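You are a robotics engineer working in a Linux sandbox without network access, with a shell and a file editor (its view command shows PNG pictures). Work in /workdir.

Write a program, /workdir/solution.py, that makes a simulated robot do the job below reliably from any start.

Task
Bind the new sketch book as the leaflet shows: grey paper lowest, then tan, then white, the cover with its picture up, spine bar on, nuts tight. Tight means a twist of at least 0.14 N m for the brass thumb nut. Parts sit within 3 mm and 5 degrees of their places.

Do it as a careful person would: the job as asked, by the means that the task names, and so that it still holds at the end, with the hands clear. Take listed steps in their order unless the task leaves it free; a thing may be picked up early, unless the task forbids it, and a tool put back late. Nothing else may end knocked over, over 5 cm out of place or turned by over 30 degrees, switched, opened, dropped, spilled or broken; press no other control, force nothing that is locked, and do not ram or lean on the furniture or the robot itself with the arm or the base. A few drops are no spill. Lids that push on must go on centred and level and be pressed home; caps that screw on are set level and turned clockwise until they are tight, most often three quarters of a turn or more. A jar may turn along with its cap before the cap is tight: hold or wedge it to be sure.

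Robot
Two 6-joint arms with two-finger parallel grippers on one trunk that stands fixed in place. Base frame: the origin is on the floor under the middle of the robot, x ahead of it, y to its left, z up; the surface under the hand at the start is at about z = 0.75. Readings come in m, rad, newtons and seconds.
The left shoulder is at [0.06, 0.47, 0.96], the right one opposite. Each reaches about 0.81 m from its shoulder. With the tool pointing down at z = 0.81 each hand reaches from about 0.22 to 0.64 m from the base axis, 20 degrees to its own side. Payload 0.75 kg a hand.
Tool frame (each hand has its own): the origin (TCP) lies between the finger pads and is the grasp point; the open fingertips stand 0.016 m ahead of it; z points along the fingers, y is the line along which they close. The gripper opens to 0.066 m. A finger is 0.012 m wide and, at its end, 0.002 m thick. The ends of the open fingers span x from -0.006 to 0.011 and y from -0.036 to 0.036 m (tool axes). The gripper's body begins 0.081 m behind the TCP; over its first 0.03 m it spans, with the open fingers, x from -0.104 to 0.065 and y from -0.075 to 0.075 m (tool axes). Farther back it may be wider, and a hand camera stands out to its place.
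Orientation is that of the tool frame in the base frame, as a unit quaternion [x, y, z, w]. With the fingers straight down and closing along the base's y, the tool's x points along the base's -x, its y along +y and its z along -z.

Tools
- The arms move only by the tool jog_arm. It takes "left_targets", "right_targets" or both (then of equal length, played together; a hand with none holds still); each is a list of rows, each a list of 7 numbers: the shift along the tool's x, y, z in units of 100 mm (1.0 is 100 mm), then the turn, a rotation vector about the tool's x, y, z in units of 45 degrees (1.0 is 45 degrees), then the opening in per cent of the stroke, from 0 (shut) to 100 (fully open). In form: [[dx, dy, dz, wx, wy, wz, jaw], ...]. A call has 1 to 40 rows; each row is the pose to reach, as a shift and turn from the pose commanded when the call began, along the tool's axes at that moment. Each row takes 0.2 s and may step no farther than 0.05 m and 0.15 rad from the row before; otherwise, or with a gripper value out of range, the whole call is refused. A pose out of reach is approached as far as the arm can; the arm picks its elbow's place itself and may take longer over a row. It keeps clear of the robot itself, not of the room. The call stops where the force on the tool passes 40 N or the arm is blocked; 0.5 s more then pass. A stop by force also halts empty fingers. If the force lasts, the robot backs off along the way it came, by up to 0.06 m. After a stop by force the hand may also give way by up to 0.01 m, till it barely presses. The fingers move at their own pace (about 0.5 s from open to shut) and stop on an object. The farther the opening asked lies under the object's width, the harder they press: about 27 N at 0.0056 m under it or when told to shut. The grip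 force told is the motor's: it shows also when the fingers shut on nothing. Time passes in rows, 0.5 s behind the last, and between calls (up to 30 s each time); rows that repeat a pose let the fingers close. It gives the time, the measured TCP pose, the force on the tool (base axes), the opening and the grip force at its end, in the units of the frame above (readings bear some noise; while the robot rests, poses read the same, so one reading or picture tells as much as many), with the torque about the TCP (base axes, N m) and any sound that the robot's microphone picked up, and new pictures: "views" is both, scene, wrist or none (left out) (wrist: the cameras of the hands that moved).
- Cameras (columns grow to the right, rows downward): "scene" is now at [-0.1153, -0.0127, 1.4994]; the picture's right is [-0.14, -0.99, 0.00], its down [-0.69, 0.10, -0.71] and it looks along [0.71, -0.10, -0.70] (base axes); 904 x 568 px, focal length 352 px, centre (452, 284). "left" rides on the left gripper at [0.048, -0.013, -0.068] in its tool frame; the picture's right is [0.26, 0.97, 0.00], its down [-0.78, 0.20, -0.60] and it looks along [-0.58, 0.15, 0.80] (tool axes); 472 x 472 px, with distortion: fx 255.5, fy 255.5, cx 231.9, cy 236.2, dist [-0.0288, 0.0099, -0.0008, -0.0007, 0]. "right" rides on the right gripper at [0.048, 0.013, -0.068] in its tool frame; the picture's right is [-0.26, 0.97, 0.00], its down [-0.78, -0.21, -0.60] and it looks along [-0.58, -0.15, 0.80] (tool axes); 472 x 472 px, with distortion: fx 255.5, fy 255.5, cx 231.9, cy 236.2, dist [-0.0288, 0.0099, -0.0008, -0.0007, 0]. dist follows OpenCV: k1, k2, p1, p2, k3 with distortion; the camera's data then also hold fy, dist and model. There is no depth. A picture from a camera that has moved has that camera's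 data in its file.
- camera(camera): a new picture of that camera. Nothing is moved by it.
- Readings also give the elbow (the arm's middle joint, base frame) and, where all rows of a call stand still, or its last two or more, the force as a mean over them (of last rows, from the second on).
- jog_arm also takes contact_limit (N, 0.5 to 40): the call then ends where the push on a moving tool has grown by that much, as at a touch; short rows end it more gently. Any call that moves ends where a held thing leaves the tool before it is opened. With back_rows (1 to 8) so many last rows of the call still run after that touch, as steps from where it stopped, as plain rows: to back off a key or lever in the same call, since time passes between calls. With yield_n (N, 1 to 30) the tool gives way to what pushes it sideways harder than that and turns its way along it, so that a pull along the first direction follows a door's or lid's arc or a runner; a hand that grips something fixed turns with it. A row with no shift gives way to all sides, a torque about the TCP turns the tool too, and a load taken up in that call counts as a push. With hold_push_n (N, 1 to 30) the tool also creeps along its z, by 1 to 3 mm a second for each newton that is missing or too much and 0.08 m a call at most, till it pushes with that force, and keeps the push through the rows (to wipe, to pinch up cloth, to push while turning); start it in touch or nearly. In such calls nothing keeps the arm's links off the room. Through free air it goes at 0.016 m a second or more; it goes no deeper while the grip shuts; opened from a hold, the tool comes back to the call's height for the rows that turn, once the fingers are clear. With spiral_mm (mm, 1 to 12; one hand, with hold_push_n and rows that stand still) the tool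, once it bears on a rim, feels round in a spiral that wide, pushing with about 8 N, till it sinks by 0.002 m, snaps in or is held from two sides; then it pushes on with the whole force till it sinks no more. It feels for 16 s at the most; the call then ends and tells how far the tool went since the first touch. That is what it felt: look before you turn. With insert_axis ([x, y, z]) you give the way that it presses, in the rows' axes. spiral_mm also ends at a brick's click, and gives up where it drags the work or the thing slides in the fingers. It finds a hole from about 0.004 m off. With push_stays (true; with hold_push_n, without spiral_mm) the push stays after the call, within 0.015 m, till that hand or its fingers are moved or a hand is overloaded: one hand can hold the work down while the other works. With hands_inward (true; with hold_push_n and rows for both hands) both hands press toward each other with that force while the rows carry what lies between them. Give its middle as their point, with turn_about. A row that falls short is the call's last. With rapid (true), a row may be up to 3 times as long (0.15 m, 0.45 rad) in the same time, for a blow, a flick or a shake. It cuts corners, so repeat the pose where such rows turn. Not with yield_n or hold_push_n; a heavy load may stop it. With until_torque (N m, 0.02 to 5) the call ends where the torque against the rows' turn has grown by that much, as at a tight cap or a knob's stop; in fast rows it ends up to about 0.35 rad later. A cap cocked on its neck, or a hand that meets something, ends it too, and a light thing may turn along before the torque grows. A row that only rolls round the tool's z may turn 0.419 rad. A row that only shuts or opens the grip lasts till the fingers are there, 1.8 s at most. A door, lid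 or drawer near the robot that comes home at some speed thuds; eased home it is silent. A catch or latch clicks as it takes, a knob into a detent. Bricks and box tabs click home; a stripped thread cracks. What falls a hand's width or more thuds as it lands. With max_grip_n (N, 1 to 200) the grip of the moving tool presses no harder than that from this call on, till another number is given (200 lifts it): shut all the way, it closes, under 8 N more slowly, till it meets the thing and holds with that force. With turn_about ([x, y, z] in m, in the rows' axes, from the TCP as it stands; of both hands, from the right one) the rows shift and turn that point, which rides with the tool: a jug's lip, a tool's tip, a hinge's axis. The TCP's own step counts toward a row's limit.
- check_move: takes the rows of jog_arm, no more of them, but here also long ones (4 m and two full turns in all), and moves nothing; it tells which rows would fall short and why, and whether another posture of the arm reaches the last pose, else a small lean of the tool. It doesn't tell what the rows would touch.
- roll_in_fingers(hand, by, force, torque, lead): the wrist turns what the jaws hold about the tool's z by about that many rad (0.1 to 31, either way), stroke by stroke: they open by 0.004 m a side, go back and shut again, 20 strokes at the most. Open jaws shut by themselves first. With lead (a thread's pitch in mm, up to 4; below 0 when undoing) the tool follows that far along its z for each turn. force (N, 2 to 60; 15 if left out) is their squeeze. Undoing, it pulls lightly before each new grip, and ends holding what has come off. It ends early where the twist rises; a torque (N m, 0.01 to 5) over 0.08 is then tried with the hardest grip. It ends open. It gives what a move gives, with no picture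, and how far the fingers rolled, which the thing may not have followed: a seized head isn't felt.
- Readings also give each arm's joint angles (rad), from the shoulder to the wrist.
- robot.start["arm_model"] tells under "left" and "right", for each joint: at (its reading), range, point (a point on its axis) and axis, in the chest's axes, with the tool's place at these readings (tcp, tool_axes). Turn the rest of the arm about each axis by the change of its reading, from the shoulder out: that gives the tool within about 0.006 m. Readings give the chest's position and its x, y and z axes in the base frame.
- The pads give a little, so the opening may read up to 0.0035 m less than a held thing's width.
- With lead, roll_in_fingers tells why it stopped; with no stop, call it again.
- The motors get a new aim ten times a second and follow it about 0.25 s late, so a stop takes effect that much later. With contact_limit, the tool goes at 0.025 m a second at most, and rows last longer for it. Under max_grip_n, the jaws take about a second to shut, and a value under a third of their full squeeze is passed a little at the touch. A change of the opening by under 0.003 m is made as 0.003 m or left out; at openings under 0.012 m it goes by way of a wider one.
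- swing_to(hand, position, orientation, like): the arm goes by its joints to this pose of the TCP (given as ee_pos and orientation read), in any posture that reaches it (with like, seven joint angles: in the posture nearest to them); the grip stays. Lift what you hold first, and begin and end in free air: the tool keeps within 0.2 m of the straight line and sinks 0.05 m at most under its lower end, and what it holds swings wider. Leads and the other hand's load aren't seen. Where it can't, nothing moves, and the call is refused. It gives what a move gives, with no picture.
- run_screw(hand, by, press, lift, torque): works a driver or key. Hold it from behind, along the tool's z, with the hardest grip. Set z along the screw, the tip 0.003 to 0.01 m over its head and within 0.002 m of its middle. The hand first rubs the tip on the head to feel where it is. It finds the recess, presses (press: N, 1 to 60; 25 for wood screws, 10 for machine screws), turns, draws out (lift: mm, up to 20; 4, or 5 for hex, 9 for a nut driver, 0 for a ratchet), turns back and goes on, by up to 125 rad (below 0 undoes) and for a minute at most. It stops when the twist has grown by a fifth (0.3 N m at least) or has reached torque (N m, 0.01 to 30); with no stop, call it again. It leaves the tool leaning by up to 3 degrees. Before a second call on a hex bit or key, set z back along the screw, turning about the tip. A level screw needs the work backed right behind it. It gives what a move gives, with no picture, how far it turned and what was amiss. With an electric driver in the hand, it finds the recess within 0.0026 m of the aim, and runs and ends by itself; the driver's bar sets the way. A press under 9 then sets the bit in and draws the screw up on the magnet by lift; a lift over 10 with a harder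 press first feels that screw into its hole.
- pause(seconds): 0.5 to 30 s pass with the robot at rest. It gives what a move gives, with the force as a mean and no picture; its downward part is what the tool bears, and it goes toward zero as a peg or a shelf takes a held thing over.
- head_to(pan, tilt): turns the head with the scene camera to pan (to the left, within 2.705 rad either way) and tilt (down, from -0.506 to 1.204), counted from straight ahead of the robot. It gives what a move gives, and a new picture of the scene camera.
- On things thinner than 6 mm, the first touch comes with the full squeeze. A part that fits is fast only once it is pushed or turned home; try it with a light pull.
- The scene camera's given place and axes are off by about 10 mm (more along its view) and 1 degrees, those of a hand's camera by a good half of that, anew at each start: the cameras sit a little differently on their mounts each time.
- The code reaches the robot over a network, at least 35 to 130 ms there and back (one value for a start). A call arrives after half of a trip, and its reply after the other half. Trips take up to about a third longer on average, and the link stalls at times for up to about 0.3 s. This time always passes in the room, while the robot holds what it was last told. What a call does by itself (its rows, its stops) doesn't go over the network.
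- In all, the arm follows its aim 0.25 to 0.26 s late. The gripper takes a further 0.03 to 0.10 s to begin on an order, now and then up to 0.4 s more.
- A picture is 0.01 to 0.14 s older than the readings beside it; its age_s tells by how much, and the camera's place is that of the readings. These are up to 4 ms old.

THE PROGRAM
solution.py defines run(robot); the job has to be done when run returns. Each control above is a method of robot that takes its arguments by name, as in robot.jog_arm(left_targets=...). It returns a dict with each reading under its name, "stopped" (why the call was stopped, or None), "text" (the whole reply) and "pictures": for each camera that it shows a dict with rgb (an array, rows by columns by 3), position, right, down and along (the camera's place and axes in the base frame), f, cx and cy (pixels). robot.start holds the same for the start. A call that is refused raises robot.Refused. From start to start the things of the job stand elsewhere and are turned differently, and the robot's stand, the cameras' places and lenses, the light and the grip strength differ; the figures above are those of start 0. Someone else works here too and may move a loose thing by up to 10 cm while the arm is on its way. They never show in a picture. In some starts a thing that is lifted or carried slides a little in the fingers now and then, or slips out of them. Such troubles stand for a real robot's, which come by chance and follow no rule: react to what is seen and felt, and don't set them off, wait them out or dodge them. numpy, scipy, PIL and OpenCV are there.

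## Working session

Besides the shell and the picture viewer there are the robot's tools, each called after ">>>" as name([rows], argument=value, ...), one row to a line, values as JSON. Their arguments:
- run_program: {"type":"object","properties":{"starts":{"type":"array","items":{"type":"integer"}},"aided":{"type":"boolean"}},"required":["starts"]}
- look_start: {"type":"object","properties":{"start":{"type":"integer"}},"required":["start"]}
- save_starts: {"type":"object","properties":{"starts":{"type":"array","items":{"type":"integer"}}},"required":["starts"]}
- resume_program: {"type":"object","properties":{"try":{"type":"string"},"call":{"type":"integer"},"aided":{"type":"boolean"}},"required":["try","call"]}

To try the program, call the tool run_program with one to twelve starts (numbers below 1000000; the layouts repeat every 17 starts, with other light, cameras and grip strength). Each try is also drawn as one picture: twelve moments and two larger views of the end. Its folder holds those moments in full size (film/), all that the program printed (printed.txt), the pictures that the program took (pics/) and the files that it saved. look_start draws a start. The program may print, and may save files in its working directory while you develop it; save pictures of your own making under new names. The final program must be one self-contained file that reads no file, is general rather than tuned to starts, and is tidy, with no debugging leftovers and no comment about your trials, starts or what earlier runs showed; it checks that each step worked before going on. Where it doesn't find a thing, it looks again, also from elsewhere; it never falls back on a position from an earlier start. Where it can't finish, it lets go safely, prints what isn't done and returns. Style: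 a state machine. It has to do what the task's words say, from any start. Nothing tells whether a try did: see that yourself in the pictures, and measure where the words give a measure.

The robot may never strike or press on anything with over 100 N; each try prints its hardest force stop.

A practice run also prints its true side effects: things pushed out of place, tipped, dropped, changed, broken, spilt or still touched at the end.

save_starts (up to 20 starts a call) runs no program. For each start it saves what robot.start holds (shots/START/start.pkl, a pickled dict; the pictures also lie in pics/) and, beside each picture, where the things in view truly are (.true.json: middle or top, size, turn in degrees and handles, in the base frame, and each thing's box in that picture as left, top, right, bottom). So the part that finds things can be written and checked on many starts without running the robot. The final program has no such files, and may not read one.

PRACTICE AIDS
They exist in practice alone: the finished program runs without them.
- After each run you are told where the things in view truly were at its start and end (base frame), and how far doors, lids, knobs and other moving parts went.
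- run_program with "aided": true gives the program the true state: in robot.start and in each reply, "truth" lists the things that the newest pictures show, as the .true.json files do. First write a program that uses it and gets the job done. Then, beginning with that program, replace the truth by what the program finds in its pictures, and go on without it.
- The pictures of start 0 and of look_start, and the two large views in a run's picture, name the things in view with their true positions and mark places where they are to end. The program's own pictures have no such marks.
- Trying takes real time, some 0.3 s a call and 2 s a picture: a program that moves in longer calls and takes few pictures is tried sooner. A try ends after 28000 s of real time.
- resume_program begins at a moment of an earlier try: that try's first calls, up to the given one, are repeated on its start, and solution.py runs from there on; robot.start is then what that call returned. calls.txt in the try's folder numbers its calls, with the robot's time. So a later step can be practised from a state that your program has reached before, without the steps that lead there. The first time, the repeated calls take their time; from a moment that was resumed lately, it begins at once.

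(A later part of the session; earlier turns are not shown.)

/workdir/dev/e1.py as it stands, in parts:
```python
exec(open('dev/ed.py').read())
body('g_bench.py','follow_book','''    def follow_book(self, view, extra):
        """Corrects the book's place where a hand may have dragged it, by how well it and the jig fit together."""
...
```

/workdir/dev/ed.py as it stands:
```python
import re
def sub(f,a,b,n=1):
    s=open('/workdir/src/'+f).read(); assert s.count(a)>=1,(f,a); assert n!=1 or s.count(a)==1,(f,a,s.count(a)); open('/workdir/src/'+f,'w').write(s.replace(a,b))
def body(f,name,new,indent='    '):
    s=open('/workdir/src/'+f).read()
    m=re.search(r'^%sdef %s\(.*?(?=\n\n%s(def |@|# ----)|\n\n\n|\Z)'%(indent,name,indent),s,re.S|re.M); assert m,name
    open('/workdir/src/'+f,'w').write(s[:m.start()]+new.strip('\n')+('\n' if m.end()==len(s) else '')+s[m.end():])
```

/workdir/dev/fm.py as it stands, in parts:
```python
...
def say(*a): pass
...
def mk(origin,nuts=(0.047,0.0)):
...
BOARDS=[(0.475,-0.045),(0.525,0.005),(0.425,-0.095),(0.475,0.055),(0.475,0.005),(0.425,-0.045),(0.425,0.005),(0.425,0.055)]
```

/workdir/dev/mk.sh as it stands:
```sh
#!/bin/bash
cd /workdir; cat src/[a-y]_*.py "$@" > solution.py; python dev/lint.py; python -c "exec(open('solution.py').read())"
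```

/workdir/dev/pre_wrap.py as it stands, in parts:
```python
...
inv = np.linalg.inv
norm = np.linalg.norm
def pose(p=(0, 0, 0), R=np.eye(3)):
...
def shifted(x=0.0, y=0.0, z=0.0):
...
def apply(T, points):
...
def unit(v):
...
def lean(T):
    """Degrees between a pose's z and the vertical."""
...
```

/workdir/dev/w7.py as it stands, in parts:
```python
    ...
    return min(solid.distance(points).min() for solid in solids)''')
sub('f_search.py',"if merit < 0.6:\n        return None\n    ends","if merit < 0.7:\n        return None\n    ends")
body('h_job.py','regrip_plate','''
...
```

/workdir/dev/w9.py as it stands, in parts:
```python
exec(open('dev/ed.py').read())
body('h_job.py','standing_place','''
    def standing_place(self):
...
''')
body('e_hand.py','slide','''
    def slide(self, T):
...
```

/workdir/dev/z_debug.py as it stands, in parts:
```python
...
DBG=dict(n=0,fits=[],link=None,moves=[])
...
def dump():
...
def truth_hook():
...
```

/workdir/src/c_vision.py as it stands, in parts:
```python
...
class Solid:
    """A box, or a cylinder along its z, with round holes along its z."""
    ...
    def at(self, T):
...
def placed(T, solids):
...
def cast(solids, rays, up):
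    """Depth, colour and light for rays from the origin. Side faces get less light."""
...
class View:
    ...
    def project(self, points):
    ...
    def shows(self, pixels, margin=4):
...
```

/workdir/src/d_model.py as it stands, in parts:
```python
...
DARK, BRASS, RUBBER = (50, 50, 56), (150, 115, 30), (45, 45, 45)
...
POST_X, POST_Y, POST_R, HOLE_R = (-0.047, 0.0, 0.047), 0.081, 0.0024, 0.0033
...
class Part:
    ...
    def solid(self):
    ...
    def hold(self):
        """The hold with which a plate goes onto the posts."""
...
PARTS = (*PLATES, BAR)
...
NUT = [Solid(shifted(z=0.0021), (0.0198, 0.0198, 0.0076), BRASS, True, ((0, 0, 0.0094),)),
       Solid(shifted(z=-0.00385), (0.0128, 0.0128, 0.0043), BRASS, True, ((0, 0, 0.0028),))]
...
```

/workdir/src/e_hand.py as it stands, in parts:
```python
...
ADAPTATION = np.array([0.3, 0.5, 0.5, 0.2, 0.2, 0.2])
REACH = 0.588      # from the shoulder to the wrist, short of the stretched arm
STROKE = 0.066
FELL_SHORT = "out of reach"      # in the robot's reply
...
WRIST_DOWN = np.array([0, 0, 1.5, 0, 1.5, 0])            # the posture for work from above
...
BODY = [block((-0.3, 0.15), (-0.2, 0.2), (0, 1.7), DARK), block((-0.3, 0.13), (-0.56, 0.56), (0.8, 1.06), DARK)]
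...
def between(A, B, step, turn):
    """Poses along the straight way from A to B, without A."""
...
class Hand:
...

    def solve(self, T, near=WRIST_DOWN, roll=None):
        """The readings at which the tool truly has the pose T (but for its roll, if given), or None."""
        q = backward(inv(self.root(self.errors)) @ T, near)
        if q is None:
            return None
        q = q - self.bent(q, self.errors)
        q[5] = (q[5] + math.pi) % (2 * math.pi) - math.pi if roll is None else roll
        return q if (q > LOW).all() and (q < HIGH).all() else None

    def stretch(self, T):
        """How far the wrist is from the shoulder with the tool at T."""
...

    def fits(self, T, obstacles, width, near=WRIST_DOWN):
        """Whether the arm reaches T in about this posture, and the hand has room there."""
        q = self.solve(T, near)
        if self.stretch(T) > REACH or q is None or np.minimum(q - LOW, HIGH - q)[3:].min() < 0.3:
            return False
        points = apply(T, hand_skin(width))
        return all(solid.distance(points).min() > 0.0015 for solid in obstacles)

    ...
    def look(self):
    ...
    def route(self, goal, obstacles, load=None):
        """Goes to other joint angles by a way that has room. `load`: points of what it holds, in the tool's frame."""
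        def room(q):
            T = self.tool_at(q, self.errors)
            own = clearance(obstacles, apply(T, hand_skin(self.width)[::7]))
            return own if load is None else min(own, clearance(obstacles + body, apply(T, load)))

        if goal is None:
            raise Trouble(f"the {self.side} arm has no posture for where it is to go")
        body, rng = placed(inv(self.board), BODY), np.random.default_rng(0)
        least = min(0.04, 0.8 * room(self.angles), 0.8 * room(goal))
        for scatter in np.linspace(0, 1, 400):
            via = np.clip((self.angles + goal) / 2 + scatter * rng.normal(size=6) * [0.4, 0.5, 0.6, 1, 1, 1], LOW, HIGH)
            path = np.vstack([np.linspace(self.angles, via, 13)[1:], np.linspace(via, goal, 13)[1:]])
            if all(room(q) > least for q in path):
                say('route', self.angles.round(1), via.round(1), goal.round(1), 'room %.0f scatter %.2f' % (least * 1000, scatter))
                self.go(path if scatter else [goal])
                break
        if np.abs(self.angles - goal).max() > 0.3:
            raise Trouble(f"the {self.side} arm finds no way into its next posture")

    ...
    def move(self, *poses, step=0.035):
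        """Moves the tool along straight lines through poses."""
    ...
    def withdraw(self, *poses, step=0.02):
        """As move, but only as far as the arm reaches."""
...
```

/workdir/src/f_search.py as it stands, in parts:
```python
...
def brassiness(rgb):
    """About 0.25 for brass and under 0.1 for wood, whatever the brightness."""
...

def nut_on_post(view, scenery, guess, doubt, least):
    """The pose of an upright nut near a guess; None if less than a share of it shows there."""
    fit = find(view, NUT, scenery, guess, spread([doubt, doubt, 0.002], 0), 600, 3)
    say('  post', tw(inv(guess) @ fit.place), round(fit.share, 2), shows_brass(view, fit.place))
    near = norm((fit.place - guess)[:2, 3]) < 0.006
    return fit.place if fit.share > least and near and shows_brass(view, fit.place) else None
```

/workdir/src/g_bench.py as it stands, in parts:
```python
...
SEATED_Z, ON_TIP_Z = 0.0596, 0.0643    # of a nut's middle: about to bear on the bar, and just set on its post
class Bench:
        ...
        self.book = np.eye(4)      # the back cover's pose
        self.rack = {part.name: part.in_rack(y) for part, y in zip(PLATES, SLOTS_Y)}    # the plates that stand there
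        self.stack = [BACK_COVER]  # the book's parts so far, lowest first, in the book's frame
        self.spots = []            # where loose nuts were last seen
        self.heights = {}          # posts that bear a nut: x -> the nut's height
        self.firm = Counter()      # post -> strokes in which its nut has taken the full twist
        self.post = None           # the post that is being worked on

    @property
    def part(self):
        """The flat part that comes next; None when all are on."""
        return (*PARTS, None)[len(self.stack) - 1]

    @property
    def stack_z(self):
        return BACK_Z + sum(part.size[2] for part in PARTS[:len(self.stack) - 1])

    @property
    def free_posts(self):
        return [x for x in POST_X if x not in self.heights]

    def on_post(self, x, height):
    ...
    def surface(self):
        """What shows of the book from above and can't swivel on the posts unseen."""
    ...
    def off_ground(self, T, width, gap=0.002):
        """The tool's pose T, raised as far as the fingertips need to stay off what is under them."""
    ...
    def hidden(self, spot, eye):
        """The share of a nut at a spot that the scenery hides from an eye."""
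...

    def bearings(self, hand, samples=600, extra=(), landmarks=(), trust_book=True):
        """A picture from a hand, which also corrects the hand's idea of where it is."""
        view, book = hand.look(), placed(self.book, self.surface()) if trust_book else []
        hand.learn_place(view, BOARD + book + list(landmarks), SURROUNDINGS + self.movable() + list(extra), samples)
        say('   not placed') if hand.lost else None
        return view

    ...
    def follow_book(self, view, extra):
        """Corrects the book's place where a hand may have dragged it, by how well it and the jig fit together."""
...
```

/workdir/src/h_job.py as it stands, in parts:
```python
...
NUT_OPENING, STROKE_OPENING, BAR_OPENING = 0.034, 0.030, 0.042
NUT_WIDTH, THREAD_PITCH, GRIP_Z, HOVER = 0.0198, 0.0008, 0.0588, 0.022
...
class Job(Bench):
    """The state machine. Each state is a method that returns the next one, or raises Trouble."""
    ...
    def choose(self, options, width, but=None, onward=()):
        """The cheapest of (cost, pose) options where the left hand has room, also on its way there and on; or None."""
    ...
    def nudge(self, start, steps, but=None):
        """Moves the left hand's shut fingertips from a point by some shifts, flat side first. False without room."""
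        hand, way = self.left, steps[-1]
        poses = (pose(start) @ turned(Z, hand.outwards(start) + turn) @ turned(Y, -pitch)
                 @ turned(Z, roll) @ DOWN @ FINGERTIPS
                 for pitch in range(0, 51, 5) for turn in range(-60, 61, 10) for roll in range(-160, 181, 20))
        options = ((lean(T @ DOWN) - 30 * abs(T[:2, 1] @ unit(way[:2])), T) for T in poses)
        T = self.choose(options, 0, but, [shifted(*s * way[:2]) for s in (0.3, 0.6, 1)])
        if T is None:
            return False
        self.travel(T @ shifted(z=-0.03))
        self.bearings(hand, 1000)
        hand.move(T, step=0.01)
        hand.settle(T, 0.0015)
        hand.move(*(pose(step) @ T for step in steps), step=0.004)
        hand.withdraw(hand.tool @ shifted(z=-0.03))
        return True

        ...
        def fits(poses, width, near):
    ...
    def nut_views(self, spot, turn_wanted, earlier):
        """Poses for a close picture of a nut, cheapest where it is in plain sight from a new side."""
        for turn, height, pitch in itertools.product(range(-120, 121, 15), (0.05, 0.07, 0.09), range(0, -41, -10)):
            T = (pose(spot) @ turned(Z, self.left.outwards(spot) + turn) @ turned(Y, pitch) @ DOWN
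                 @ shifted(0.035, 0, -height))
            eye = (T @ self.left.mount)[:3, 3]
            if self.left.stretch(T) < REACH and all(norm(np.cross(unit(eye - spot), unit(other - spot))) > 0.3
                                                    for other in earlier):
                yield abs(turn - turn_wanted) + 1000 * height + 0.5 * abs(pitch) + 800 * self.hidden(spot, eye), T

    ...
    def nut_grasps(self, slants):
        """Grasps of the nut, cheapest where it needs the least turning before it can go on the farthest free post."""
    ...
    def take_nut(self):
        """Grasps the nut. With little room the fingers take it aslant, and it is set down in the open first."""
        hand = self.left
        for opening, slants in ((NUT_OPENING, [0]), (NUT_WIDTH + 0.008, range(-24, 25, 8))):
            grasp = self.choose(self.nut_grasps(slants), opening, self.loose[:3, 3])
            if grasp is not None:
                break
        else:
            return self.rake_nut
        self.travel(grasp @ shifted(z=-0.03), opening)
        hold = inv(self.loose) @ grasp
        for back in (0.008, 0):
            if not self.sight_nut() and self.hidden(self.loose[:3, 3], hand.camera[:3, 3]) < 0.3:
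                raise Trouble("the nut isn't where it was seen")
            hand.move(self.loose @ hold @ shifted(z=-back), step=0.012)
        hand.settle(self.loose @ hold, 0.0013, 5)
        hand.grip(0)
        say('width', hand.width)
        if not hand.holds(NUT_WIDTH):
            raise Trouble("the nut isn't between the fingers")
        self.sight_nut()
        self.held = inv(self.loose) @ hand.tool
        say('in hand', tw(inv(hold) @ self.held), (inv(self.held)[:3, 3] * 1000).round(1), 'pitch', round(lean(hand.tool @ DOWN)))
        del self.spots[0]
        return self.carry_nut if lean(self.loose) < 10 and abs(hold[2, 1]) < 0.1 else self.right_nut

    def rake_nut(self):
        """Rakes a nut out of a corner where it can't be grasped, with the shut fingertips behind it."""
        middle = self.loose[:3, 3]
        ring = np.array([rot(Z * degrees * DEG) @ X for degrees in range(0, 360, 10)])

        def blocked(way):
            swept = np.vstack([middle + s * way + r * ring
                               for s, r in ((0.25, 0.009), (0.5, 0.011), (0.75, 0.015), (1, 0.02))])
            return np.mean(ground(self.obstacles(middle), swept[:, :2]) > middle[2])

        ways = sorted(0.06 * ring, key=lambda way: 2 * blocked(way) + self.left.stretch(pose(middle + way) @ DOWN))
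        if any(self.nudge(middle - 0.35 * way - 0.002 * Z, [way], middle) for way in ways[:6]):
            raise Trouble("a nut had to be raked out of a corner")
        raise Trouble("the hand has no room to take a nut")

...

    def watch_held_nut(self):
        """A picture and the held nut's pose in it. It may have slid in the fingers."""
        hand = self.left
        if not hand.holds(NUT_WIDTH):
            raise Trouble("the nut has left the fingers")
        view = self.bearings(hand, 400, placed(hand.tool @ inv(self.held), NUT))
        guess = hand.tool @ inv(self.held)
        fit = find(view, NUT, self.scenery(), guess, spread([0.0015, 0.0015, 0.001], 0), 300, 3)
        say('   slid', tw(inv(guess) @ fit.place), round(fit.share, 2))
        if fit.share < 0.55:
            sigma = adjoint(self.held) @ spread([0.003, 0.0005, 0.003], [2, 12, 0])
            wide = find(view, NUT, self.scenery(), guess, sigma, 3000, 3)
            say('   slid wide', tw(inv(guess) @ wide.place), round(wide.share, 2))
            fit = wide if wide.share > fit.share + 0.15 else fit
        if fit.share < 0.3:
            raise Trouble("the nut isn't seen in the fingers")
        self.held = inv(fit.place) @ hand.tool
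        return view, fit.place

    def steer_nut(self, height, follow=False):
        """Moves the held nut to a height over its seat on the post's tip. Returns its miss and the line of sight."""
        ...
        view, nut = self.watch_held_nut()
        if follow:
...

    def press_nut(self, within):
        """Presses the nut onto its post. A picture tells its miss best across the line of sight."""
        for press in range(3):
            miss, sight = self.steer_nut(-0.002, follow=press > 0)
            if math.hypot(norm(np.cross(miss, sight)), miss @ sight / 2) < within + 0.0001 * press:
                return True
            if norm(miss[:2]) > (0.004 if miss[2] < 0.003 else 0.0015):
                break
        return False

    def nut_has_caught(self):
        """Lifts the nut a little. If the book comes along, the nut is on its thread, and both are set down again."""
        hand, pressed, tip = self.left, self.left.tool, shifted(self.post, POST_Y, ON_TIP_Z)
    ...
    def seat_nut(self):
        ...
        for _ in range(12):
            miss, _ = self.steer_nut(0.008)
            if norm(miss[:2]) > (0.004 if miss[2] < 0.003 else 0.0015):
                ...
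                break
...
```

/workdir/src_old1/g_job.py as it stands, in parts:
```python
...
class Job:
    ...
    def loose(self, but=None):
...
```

```bash
cd /workdir; cat > dev/e2.py <<'E'
exec(open('dev/ed.py').read())
# seating
sub('g_bench.py','''    def bearings(self, hand, samples=600, extra=(), landmarks=(), trust_book=True):
        """A picture from a hand, which also corrects the hand's idea of where it is."""
        view, book = hand.look(), placed(self.book, self.surface()) if trust_book else []
''','''    def bearings(self, hand, samples=600, extra=(), landmarks=(), trust_book=True, touched=False):
        """A picture from a hand, which also corrects the hand's idea of where it is."""
        view = hand.look()
        if touched:
            self.follow_book(view, list(extra))
        book = placed(self.book, self.surface()) if trust_book else []
''')
sub('f_search.py','''def nut_on_post(''','''def shows_post(view, nut):
    """Whether a picture has brass beside a held nut, where only the bar would show if the nut sat on its post."""
    grid = np.stack(np.meshgrid(*[np.linspace(-0.01, 0.01, 41)] * 2, [-0.0113]), -1).reshape(-1, 3)
    seen = apply(inv(view.pose), nut[:3, 3] + grid)
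    seated = [Solid(shifted(z=0.0021), (0.021, 0.021, 0.0086), BRASS, True),
              Solid(shifted(z=-0.006), (0.0062, 0.0062, 0.012), BRASS, True)]
    pixels = view.project(seen)
    bare = (cast(placed(inv(view.pose) @ nut, seated), seen, Z)[0] > 1) & view.shows(pixels)
    rgb = cv2.remap(view.rgb.astype(np.float32), pixels[None].astype(np.float32), None, cv2.INTER_LINEAR)[0]
    say('post shows', (brassiness(rgb[bare]) > 0.15).sum())
    return (brassiness(rgb[bare]) > 0.15).sum() > 24


def nut_on_post(''')
sub('h_job.py','def watch_held_nut(self):','def watch_held_nut(self, touched=False):')
sub('h_job.py','view = self.bearings(hand, 400, placed(hand.tool @ inv(self.held), NUT))','view = self.bearings(hand, 400, placed(hand.tool @ inv(self.held), NUT), touched=touched)')
body('h_job.py','steer_nut','''    def steer_nut(self, height, touched):
        """Moves the held nut to a height over its seat on the post's tip. Returns a picture, its pose and its miss."""
        self.left.move(self.on_post(self.post, ON_TIP_Z + height) @ self.held, step=0.008)
        view, nut = self.watch_held_nut(touched)
        miss = (nut - self.on_post(self.post, ON_TIP_Z))[:3, 3]
        sight = unit((nut - view.pose)[:3, 3])  # dev
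        say('nut-post', (miss * 1000).round(1), 'aim', height * 1000, self.link.now['left_wrist_force'], 'across %.1f along %.1f' % (norm(np.cross(miss, sight)) * 1000, miss @ sight * 1000))
        return view, nut, miss
''')
body('h_job.py','press_nut','''    def press_nut(self, within):
        """Presses the nut onto its post. A picture tells its miss best across the line of sight."""
        for press in range(3):
            view, nut, miss = self.steer_nut(-0.002, True)
            sight = unit((nut - view.pose)[:3, 3])
            if (math.hypot(norm(np.cross(miss, sight)), miss @ sight / 2) < within + 0.0001 * press
                    and not shows_post(view, nut)):
                return True
            if norm(miss[:2]) > (0.004 if miss[2] < 0.003 else 0.0015):
                break
        return False
''')
sub('h_job.py','miss, _ = self.steer_nut(0.008)','miss = self.steer_nut(0.008, touched=len(leeways) < 4)[2]')
# reach and the robot's body
sub('e_hand.py','''REACH = 0.588      # from the shoulder to the wrist, short of the stretched arm
''','''REACH, FULL_REACH = 0.588, 0.599      # from the shoulder to the wrist: for fine work, and with the arm near straight
''')
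sub('e_hand.py','def fits(self, T, obstacles, width, near=WRIST_DOWN):','def fits(self, T, obstacles, width, near=WRIST_DOWN, reach=REACH):')
sub('e_hand.py','if self.stretch(T) > REACH or q is None','if self.stretch(T) > reach or q is None')
sub('e_hand.py','''    def solve(self, T''','''    @property
    def body(self):
        """The robot's own trunk and shoulders."""
        return placed(inv(self.board), BODY)

    def solve(self, T''')
sub('e_hand.py','body, rng = placed(inv(self.board), BODY), np.random','body, rng = self.body, np.random')
body('h_job.py','choose','''    def choose(self, options, width, but=None, onward=(), reach=REACH):
        """The cheapest of (cost, pose) options where the left hand has room, also on its way there and on; or None."""
        hand, obstacles = self.left, self.obstacles(but) + self.left.body
        for _, wanted in sorted(options, key=lambda option: option[0]):
            if hand.stretch(wanted) < reach:
                T = self.off_ground(wanted, width)
                way = (T, T @ shifted(z=-0.035), shifted(z=0.035) @ T, *(shift @ T for shift in onward))
                if norm(T - wanted) < 0.006 and all(hand.fits(U, obstacles, width, reach=reach) for U in way):
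                    return T
        return None
''')
sub('h_job.py','''for s in (0.3, 0.6, 1)])
        if T is None:''','''for s in (0.3, 0.6, 1)], FULL_REACH)
        if T is None:''')
sub('h_job.py','(0.05, 0.07, 0.09), range(0, -41, -10)):','(0.05, 0.07, 0.09, 0.12, 0.15),\n                                                     range(0, -41, -10)):')
sub('h_job.py','''        for opening, slants in ((NUT_OPENING, [0]), (NUT_WIDTH + 0.008, range(-24, 25, 8))):
            grasp = self.choose(self.nut_grasps(slants), opening, self.loose[:3, 3])
''','''        for opening, slants, reach in ((NUT_OPENING, [0], REACH), (NUT_WIDTH + 0.008, range(-24, 25, 8), REACH),
                                       (NUT_WIDTH + 0.008, range(-24, 25, 8), FULL_REACH)):
            grasp = self.choose(self.nut_grasps(slants), opening, self.loose[:3, 3], reach=reach)
''')
sub('h_job.py','''        return self.carry_nut if lean(self.loose) < 10 and abs(hold[2, 1]) < 0.1 else self.right_nut
''','''        return self.lift_nut

    def lift_nut(self):
        """Takes the nut away from edges and corners to the open board, so low that it wouldn't roll far if it fell."""
        hand, obstacles, (x, y, z) = self.left, self.obstacles() + self.left.body, self.loose[:3, 3]
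        path = [shifted(z=max(0.01, 0.03 - z)) @ hand.tool]
        inwards, along = max(x, -0.12) - x, np.clip(y, 0.17, 0.26) - y
        for shift in (shifted(inwards), shifted(inwards, along), shifted(-0.03 - x, along)):
            if not all(hand.fits(shifted(z=-0.008) @ T, obstacles, NUT_WIDTH, reach=FULL_REACH)
                       for T in between(path[-1], shift @ path[0], 0.015, 1)):
                break
            path.append(shift @ path[0])
        say('legs', len(path) - 1)
        hand.withdraw(*path, step=0.015)
        return self.carry_nut if lean(self.loose) < 10 and abs(self.held[2, 1]) < 0.1 else self.right_nut
''')
sub('h_job.py','if any(self.nudge(middle - 0.35 * way - 0.002 * Z, [way], middle) for way in ways[:6]):','if any(self.nudge(middle - back * way + z * Z, [way], middle)\n               for back, z in ((0.35, -0.002), (0.25, 0.002)) for way in ways[:6]):')
E
python dev/e2.py; cat > dev/fm3.py <<'E'
exec(open('/workdir/dev/fm.py').read())
class Stop(Exception): pass
def test(job,p):
    def travel(T,*a): job.got=T; raise Stop
    job.travel=travel; job.spots=[p]; out=''; eyes=[]
    for side in (-1,1):
        T=job.choose(job.nut_views(p,55*side,eyes),STROKE,p)
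        if T is None: out+='-'; continue
        eyes.append((T@job.left.mount)[:3,3]); hid=job.hidden(p,eyes[-1]); out+='%d'%min(9,hid*4)
    job.loose=pose(p)
    for f,c in ((job.take_nut,'G'),(job.rake_nut,'R')):
        try: f(); out+='.'
        except Stop: out+=c
        except Trouble: out+='.'
    return out
if __name__=='__main__':
  xs=(0.088,0.104,0.12,0.14)
  for k in sys.argv[1].split(','):
    job=mk(BOARDS[int(k)]); print(BOARDS[int(k)])
    for y in map(float,sys.argv[2].split(',')):
        t=time.time(); print('%6.2f'%y,' '.join(test(job,np.array([x,y,0.006])) for x in xs),'%.0fs'%(time.time()-t),flush=True)
E
timeout 550 python dev/fm3.py 3 0.09,0.05,0.01,-0.02 > /tmp/a.txt 2>&1 & timeout 550 python dev/fm3.py 0 0.13,0.10,0.07,0.05 > /tmp/b.txt 2>&1; wait; cat /tmp/a.txt /tmp/b.txt
```

```text
(0.475, 0.055)
  0.09 00G. 00GR 00GR 00GR 66s
  0.05 00.. 00GR 00GR 00GR 60s
  0.01 01.. 00GR 00GR 00G. 119s
 -0.02 11.. 00.. 00.. 00.. 91s
(0.475, -0.045)
  0.13 00GR 00GR 00GR 00GR 7s
  0.10 00GR 00GR 00GR 00GR 10s
  0.07 01.. 00GR 00GR 00GR 50s
  0.05 03.. 00.. 00.. 00.. 62s
```

```bash
cd /workdir; cat > dev/x22.py <<'E'
def run(robot):
    job=Job(robot); DBG['link']=job.link; truth_hook(); job.rack={}
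    for part in PARTS: job.stack.append(part.solid.at(shifted(0,POST_Y,job.stack_z)))
    DBG['show']=('bras',)
    global debug_stop
    debug_stop=lambda s: len(job.heights)==3 or job.troubles>8
    try: job.run()
    finally: dump()
E
dev/mk.sh dev/z_debug.py dev/x22.py
```

```text
(no output)
```

>>> resume_program(try="107_start133", call=310)

```text
start 133: the program ran to its end; ended at 1085 s after 376 calls; force stops 1, the hardest at 42 N; side effects: sb nut0 on the floor; picture: runs/109_start133/film.png
truly, at the start (base frame, m): back cover with posts middle [0.475, 0.055, 0.804], turned -90.0 degrees; grey paper block middle [0.465, -0.195, 0.86], turned 163.0 degrees; tan paper block middle [0.465, -0.285, 0.86], turned 136.0 degrees; white paper block middle [0.465, -0.15, 0.86], turned 146.0 degrees; front cover with daisies middle [0.465, -0.238, 0.863], turned 90.0 degrees; spine bar middle [0.465, 0.23, 0.776], turned -90.0 degrees; brass thumb nut middle [0.291, 0.304, 0.76], turned 79.0 degrees; brass thumb nut middle [0.576, 0.158, 0.769], turned 20.0 degrees; brass thumb nut middle [0.632, 0.303, 0.769], turned -171.0 degrees; daisy card set middle [0.59, -0.657, 0.759], turned -93.0 degrees; binding drawing board middle [0.565, 0.02, 0.773], turned -90.0 degrees
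truly, at the end (base frame, m): back cover with posts middle [0.474, 0.057, 0.804], turned -90.0 degrees; grey paper block middle [0.474, 0.058, 0.792], turned -90.0 degrees; tan paper block middle [0.475, 0.059, 0.797], turned -90.0 degrees; white paper block middle [0.474, 0.059, 0.802], turned -90.0 degrees; front cover with daisies middle [0.475, 0.057, 0.806], turned -90.0 degrees; spine bar middle [0.474, 0.138, 0.811], turned -91.0 degrees; brass thumb nut middle [0.474, 0.138, 0.821], turned -57.0 degrees; brass thumb nut middle [0.521, 0.138, 0.821], turned 126.0 degrees; binding drawing board middle [0.565, 0.021, 0.773], turned -90.0 degrees
lift_nut: the left arm was stopped: stopped in row 7 (left hand): the held thing left the tool; the commanded pose is now the measured one
find_nuts: no loose nut is found
find_nuts: no loose nut is found
find_nuts: no loose nut is found
find_nuts: no loose nut is found
find_nuts: no loose nut is found
find_nuts: no loose nut is found
find_nuts: no loose nut is found
find_nuts: no loose nut is found
```

```bash
cd /workdir; grep -v "^    fit" runs/109_start133/log.txt | grep -E "==|rest|spots|legs|in hand|width|TROUBLE|SOUND|SHORT|nut-post|shows|set down" | grep -v "== turn_nut\|== tighten" | head -48 | cut -c1-190; ls runs/109_start133/pics | grep png | tr '\n' ' ' | cut -c1-200
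```

```text
[0 436s] == find_board
[8 446s] == survey
[20 464s] == take_up
[20 464s] == check_posts
[34 484s] == check_posts
[38 491s] == find_nuts
[43 500s] spots [[-0.184, 0.249, -0.005], [0.101, 0.013, 0.007]]
[43 500s] == study_nut
[50 514s] rest {0: np.float64(0.44), 40: np.float64(0.46), 85: np.float64(0.77), 180: np.float64(0.05)} [-184.8  248.7   -2.3] [-0.99  0.13  0.09] tri [-184.4  248.7   -2.3]
[50 514s] == take_nut
[58 526s] width 0.0188
[59 526s] in hand [-0.4 0.2 -0.2 | 0.1 0.3 -0.2] [ 1.6 -0.2 13.2] pitch 24
[59 526s] == lift_nut
[59 526s] legs 3
[60 529s]    SOUND ['heard: thud, thud']
[60 529s] TROUBLE the left arm was stopped: stopped in row 7 (left hand): the held thing left the tool; the commanded pose is now the measured one
[60 529s] == recover
[62 532s] == take_up
[62 532s] == check_posts
[66 539s] == find_nuts
[83 570s] spots [[0.107, 0.012, 0.007]]
[83 570s] == study_nut
[89 582s] rest {0: np.float64(0.92), 40: np.float64(0.78), 85: np.float64(0.63), 180: np.float64(0.34)} [103.9  12.6   5.8] [0. 0. 1.] tri [103.   13.4   9.1]
[89 582s] == take_nut
[98 594s] width 0.0195
[99 594s] in hand [1.3 0.1 -0.5 | -0.0 0.2 0.0] [ 3.   0.4 16.1] pitch 21
[99 594s] == lift_nut
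[99 594s] legs 3
[100 600s] == right_nut
[106 607s] set down [-90.9 240.8 7.5 | 7.1 -2.4 -17.3] lean 7.506869137840389
[108 610s] == study_nut
[116 623s] rest {0: np.float64(0.85), 40: np.float64(0.69), 85: np.float64(0.49), 180: np.float64(0.28)} [-90.6 241.8   6. ] [-0. -0.  1.] tri [-90.7 241.8   8.8]
[116 623s] == take_nut
[124 634s] width 0.0191
[125 634s] in hand [0.7 -0.2 0.4 | 0.1 0.2 -0.2] [ 2.2  0.2 13.6] pitch 0
[125 634s] == lift_nut
[125 634s] legs 3
[126 637s] == carry_nut
[128 642s] == seat_nut
[132 644s] nut-post [-1.7  2.1 10. ] aim 8.0 [1.4, -0.1, 2.7] across 3.2 along -9.8
[134 646s] nut-post [1.4 0.3 8. ] aim 8.0 [9.1, -6.9, -1.9] across 5.3 along -6.2
[136 648s] nut-post [-0.7 -0.4 -0.1] aim -2.0 [3.7, -1.8, 14.7] across 0.8 along -0.2
[136 648s] post shows 0
[215 772s] == check_posts
[219 777s] == find_nuts
[236 808s] spots []
[236 808s] TROUBLE no loose nut is found
[236 808s] == recover
352_left.png 357_scene.png 358_scene.png 359_left.png 360_right.png 362_right.png 364_right.png 366_right.png 368_left.png 370_left.png 372_left.png 376_left.png 381_left.png 391_left.png 395_left.png
```

```bash
cd /workdir; cat > dev/e3.py <<'E'
exec(open('dev/ed.py').read())
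body('h_job.py','lift_nut','''    def lift_nut(self):
        """Takes the nut away from edges and corners to the open board, so low that it wouldn't roll far if it fell."""
        hand, obstacles, (x, y, z) = self.left, self.obstacles() + self.left.body, self.loose[:3, 3]
        inner, middle, grasp = max(x, -0.11), np.clip(y, 0.17, 0.26), hand.tool
        path = [shifted(z=max(0.01, 0.018 - z)) @ grasp]
        for there in ((inner, y), (inner, middle), (-0.03, middle)):
            goal = shifted(there[0] - x, there[1] - y, max(0.01, 0.03 - z)) @ grasp
            if not all(hand.fits(shifted(z=-0.008) @ T, obstacles, NUT_WIDTH, reach=FULL_REACH)
                       for T in between(path[-1], goal, 0.015, 1)):
                break
            path.append(goal)
        say('legs', len(path) - 1)
        hand.withdraw(*path, step=0.025)
        return self.carry_nut if lean(self.loose) < 10 and abs(self.held[2, 1]) < 0.1 else self.right_nut
''')
E
python dev/e3.py; sed -i 's/job.troubles>8/job.troubles>4/' dev/x22.py; dev/mk.sh dev/z_debug.py dev/x22.py
```

```text
(no output)
```

>>> resume_program(try="107_start133", call=310)

```text
start 133: the program ran to its end; ended at 800 s after 238 calls; force stops 0; side effects: none; picture: runs/110_start133/film.png
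truly, at the start (base frame, m): back cover with posts middle [0.475, 0.055, 0.804], turned -90.0 degrees; grey paper block middle [0.465, -0.195, 0.86], turned 163.0 degrees; tan paper block middle [0.465, -0.285, 0.86], turned 136.0 degrees; white paper block middle [0.465, -0.15, 0.86], turned 146.0 degrees; front cover with daisies middle [0.465, -0.238, 0.863], turned 90.0 degrees; spine bar middle [0.465, 0.23, 0.776], turned -90.0 degrees; brass thumb nut middle [0.291, 0.304, 0.76], turned 79.0 degrees; brass thumb nut middle [0.576, 0.158, 0.769], turned 20.0 degrees; brass thumb nut middle [0.632, 0.303, 0.769], turned -171.0 degrees; daisy card set middle [0.59, -0.657, 0.759], turned -93.0 degrees; binding drawing board middle [0.565, 0.02, 0.773], turned -90.0 degrees
truly, at the end (base frame, m): back cover with posts middle [0.475, 0.057, 0.804], turned -90.0 degrees; grey paper block middle [0.474, 0.058, 0.792], turned -90.0 degrees; tan paper block middle [0.476, 0.059, 0.797], turned -90.0 degrees; white paper block middle [0.474, 0.059, 0.802], turned -90.0 degrees; front cover with daisies middle [0.475, 0.057, 0.806], turned -90.0 degrees; spine bar middle [0.475, 0.138, 0.811], turned -91.0 degrees; brass thumb nut middle [0.475, 0.138, 0.821], turned 30.0 degrees; brass thumb nut middle [0.428, 0.138, 0.826], turned -12.0 degrees; binding drawing board middle [0.565, 0.021, 0.773], turned -90.0 degrees; leaflet middle [0.721, 0.021, 0.895], turned -90.0 degrees
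```

```bash
cd /workdir; grep -v "^    fit" runs/110_start133/log.txt | grep -E "== ta|rest|spots|legs|in hand|TROUBLE|SOUND|SHORT|nut-post|shows|set down|follow" | head -48 | cut -c1-170
```

```text
[20 464s] == take_up
[43 500s] spots [[-0.184, 0.249, -0.005], [0.101, 0.013, 0.007]]
[50 514s] rest {0: np.float64(0.43), 40: np.float64(0.48), 85: np.float64(0.77), 180: np.float64(0.04)} [-185.1  248.9   -2.4] [-0.99  0.13  0.09] tri [-184.7  248.9   -2
[50 514s] == take_nut
[60 528s] in hand [-0.5 0.2 -0.6 | 0.3 0.1 -0.1] [ 1.8 -0.1 13.5] pitch 24
[60 528s] legs 3
[67 540s] set down [-92.4 241.1 9.7 | -30.5 7.4 149.7] lean 23.01322280835894
[77 558s] rest {0: np.float64(0.87), 40: np.float64(0.69), 85: np.float64(0.48), 180: np.float64(0.28)} [-88.9 239.4   6.1] [-0. -0.  1.] tri [-89.1 239.4   9.2]
[77 558s] == take_nut
[86 570s] in hand [-0.1 -0.1 0.3 | 0.0 0.0 -0.2] [ 3.1  0.1 13.7] pitch 0
[86 570s] legs 3
[93 579s] nut-post [ 0.3 -0.5  8.9] aim 8.0 [1.7, -2.3, 2.7] across 4.7 along -7.6
[95 581s] follow [-0.7 1.1 0.0 | -0.0 -0.0 0.1]
[95 581s] nut-post [ 0.3 -0.6 -0.6] aim -2.0 [1.1, -1.3, 7.0] across 0.4 along 0.7
[95 581s] post shows 0
[182 719s] spots [[0.106, 0.012, 0.007]]
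[188 728s] rest {0: np.float64(0.91), 40: np.float64(0.77), 85: np.float64(0.64), 180: np.float64(0.36)} [103.9  13.8   6. ] [-0.  0.  1.] tri [103.3  14.3   8.9]
[188 728s] == take_nut
[200 742s] in hand [0.3 0.3 -0.5 | 0.3 0.0 -0.3] [ 3.9  0.3 15.9] pitch 22
[200 742s] legs 3
[207 753s] set down [-91.5 241.6 7.4 | 7.5 -2.6 -17.5] lean 7.879674279842248
[217 771s] rest {0: np.float64(0.84), 40: np.float64(0.65), 85: np.float64(0.46), 180: np.float64(0.26)} [-91.8 242.3   6.2] [0. 0. 1.] tri [-91.9 242.2   9.3]
[217 771s] == take_nut
[227 784s] in hand [1.1 -0.4 0.9 | -0.0 0.3 -0.0] [ 1.9  0.4 13.1] pitch 0
[227 784s] legs 3
[234 792s] nut-post [0.2 0.6 6.7] aim 8.0 [-2.1, 1.1, 1.1] across 3.3 along -5.8
[236 794s] follow [-0.8 1.2 0.0 | 0.0 -0.0 -0.0]
[236 794s] nut-post [ 0.7 -0.7 -0.5] aim -2.0 [0.7, -1.6, 6.7] across 0.7 along 0.9
[236 794s] post shows 0
```

```bash
cd /workdir && python dev/build.py && wc -l solution.py && awk 'length>120' solution.py | wc -l && grep -n "say(\|report(\|# dev\|truth\|open(" solution.py | head; cp solution.py dev/final_v5.py; python -c "import ast;ast.parse(open('solution.py').read())"
```

```text
unused local across measure
unused local along measure
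unused local base slopes
unused local share hand_skin
unused local M backward
unused local axis within_reach
unused local points fits
unused local q learn_place
unused local body route
unused local least route
unused local labels spot_nuts
unused local walnut spot_bar
unused local a shows_hole
unused local way resting_nut
unused local y read_rack
unused local grid shows_picture
unused local sigma follow_book
unused local obstacles choose
unused local way nudge
unused local scenery scoops
unused local obstacles lift_nut
unused local middle rake_nut
unused local blocked rake_nut
unused local ways rake_nut
unused: ['run']
unused attrs: []
2263 lines; longest 120 ; over 125: 0
2262 solution.py
0
```

```bash
cd /workdir && diff dev/final_v4.py solution.py | head -400
```

```text
557c557
< REACH = 0.588      # from the shoulder to the wrist, short of the stretched arm
---
> REACH, FULL_REACH = 0.588, 0.599      # from the shoulder to the wrist: for fine work, and with the arm near straight
705a706,710
>     @property
>     def body(self):
>         """The robot's own trunk and shoulders."""
>         return placed(inv(self.board), BODY)
> 
730c735
<     def fits(self, T, obstacles, width, near=WRIST_DOWN):
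---
>     def fits(self, T, obstacles, width, near=WRIST_DOWN, reach=REACH):
733c738
<         if self.stretch(T) > REACH or q is None or np.minimum(q - LOW, HIGH - q)[3:].min() < 0.3:
---
>         if self.stretch(T) > reach or q is None or np.minimum(q - LOW, HIGH - q)[3:].min() < 0.3:
903c908
<         body, rng = placed(inv(self.board), BODY), np.random.default_rng(0)
---
>         body, rng = self.body, np.random.default_rng(0)
1163a1169,1180
> def shows_post(view, nut):
>     """Whether a picture has brass beside a held nut, where only the bar would show if the nut sat on its post."""
>     grid = np.stack(np.meshgrid(*[np.linspace(-0.01, 0.01, 41)] * 2, [-0.0113]), -1).reshape(-1, 3)
>     seen = apply(inv(view.pose), nut[:3, 3] + grid)
>     seated = [Solid(shifted(z=0.0021), (0.021, 0.021, 0.0086), BRASS, True),
>               Solid(shifted(z=-0.006), (0.0062, 0.0062, 0.012), BRASS, True)]
>     pixels = view.project(seen)
>     bare = (cast(placed(inv(view.pose) @ nut, seated), seen, Z)[0] > 1) & view.shows(pixels)
>     rgb = cv2.remap(view.rgb.astype(np.float32), pixels[None].astype(np.float32), None, cv2.INTER_LINEAR)[0]
>     return (brassiness(rgb[bare]) > 0.15).sum() > 24
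> 
> 
1250c1267
<     def bearings(self, hand, samples=600, extra=(), landmarks=(), trust_book=True):
---
>     def bearings(self, hand, samples=600, extra=(), landmarks=(), trust_book=True, touched=False):
1252c1269,1272
<         view, book = hand.look(), placed(self.book, self.surface()) if trust_book else []
---
>         view = hand.look()
>         if touched:
>             self.follow_book(view, list(extra))
>         book = placed(self.book, self.surface()) if trust_book else []
1280,1283c1300,1307
<         """Corrects the book's pose where a hand may have dragged it a little."""
<         fit = self.fit_book(view, self.surface(), placed(self.book, self.stack[:-1]) + extra, ((0.0015, 300),), 0, 4)
<         if fit.share > 0.65:
<             self.book = fit.place
---
>         """Corrects the book's place where a hand may have dragged it, by how well it and the jig fit together."""
>         def merit(dy):
>             book = shifted(y=dy) @ self.book
>             others = SURROUNDINGS + placed(book, self.stack[:-1]) + extra
>             return find(view, BOARD + placed(book, self.surface()), others, np.eye(4), sigma, 300).merit - 60 * abs(dy)
> 
>         sigma = adjoint(self.on_post(self.post, TIP_Z)) @ spread(0.0015, 0.3)
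>         self.book = shifted(y=max(np.arange(-3, 4) * 0.001, key=merit)) @ self.book
1399c1423
<     def choose(self, options, width, but=None, onward=()):
---
>     def choose(self, options, width, but=None, onward=(), reach=REACH):
1401c1425
<         hand, obstacles = self.left, self.obstacles(but)
---
>         hand, obstacles = self.left, self.obstacles(but) + self.left.body
1403c1427
<             if hand.stretch(wanted) < REACH:
---
>             if hand.stretch(wanted) < reach:
1406c1430
<                 if norm(T - wanted) < 0.006 and all(hand.fits(U, obstacles, width) for U in way):
---
>                 if norm(T - wanted) < 0.006 and all(hand.fits(U, obstacles, width, reach=reach) for U in way):
1417c1441
<         T = self.choose(options, 0, but, [shifted(*s * way[:2]) for s in (0.3, 0.6, 1)])
---
>         T = self.choose(options, 0, but, [shifted(*s * way[:2]) for s in (0.3, 0.6, 1)], FULL_REACH)
1858c1882,1883
<         for turn, height, pitch in itertools.product(range(-120, 121, 15), (0.05, 0.07, 0.09), range(0, -41, -10)):
---
>         for turn, height, pitch in itertools.product(range(-120, 121, 15), (0.05, 0.07, 0.09, 0.12, 0.15),
>                                                      range(0, -41, -10)):
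1924,1925c1949,1951
<         for opening, slants in ((NUT_OPENING, [0]), (NUT_WIDTH + 0.008, range(-24, 25, 8))):
<             grasp = self.choose(self.nut_grasps(slants), opening, self.loose[:3, 3])
---
>         for opening, slants, reach in ((NUT_OPENING, [0], REACH), (NUT_WIDTH + 0.008, range(-24, 25, 8), REACH),
>                                        (NUT_WIDTH + 0.008, range(-24, 25, 8), FULL_REACH)):
>             grasp = self.choose(self.nut_grasps(slants), opening, self.loose[:3, 3], reach=reach)
1943c1969,1983
<         return self.carry_nut if lean(self.loose) < 10 and abs(hold[2, 1]) < 0.1 else self.right_nut
---
>         return self.lift_nut
> 
>     def lift_nut(self):
>         """Takes the nut away from edges and corners to the open board, so low that it wouldn't roll far if it fell."""
>         hand, obstacles, (x, y, z) = self.left, self.obstacles() + self.left.body, self.loose[:3, 3]
>         inner, middle, grasp = max(x, -0.11), np.clip(y, 0.17, 0.26), hand.tool
>         path = [shifted(z=max(0.01, 0.018 - z)) @ grasp]
>         for there in ((inner, y), (inner, middle), (-0.03, middle)):
>             goal = shifted(there[0] - x, there[1] - y, max(0.01, 0.03 - z)) @ grasp
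>             if not all(hand.fits(shifted(z=-0.008) @ T, obstacles, NUT_WIDTH, reach=FULL_REACH)
>                        for T in between(path[-1], goal, 0.015, 1)):
>                 break
>             path.append(goal)
>         hand.withdraw(*path, step=0.025)
>         return self.carry_nut if lean(self.loose) < 10 and abs(self.held[2, 1]) < 0.1 else self.right_nut
1956c1996,1997
<         if any(self.nudge(middle - 0.35 * way - 0.002 * Z, [way], middle) for way in ways[:6]):
---
>         if any(self.nudge(middle - back * way + z * Z, [way], middle)
>                for back, z in ((0.35, -0.002), (0.25, 0.002)) for way in ways[:6]):
2001c2042
<     def watch_held_nut(self):
---
>     def watch_held_nut(self, touched=False):
2006c2047
<         view = self.bearings(hand, 400, placed(hand.tool @ inv(self.held), NUT))
---
>         view = self.bearings(hand, 400, placed(hand.tool @ inv(self.held), NUT), touched=touched)
2018,2019c2059,2060
<     def steer_nut(self, height, follow=False):
<         """Moves the held nut to a height over its seat on the post's tip. Returns its miss and the line of sight."""
---
>     def steer_nut(self, height, touched):
>         """Moves the held nut to a height over its seat on the post's tip. Returns a picture, its pose and its miss."""
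2021,2025c2062,2064
<         view, nut = self.watch_held_nut()
<         if follow:
<             self.follow_book(view, placed(nut, NUT))
<         miss, sight = (nut - self.on_post(self.post, ON_TIP_Z))[:3, 3], unit((nut - view.pose)[:3, 3])
<         return miss, sight
---
>         view, nut = self.watch_held_nut(touched)
>         miss = (nut - self.on_post(self.post, ON_TIP_Z))[:3, 3]
>         return view, nut, miss
2030,2031c2069,2072
<             miss, sight = self.steer_nut(-0.002, follow=press > 0)
<             if math.hypot(norm(np.cross(miss, sight)), miss @ sight / 2) < within + 0.0001 * press:
---
>             view, nut, miss = self.steer_nut(-0.002, True)
>             sight = unit((nut - view.pose)[:3, 3])
>             if (math.hypot(norm(np.cross(miss, sight)), miss @ sight / 2) < within + 0.0001 * press
>                     and not shows_post(view, nut)):
2057c2098
<             miss, _ = self.steer_nut(0.008)
---
>             miss = self.steer_nut(0.008, touched=len(leeways) < 4)[2]
```

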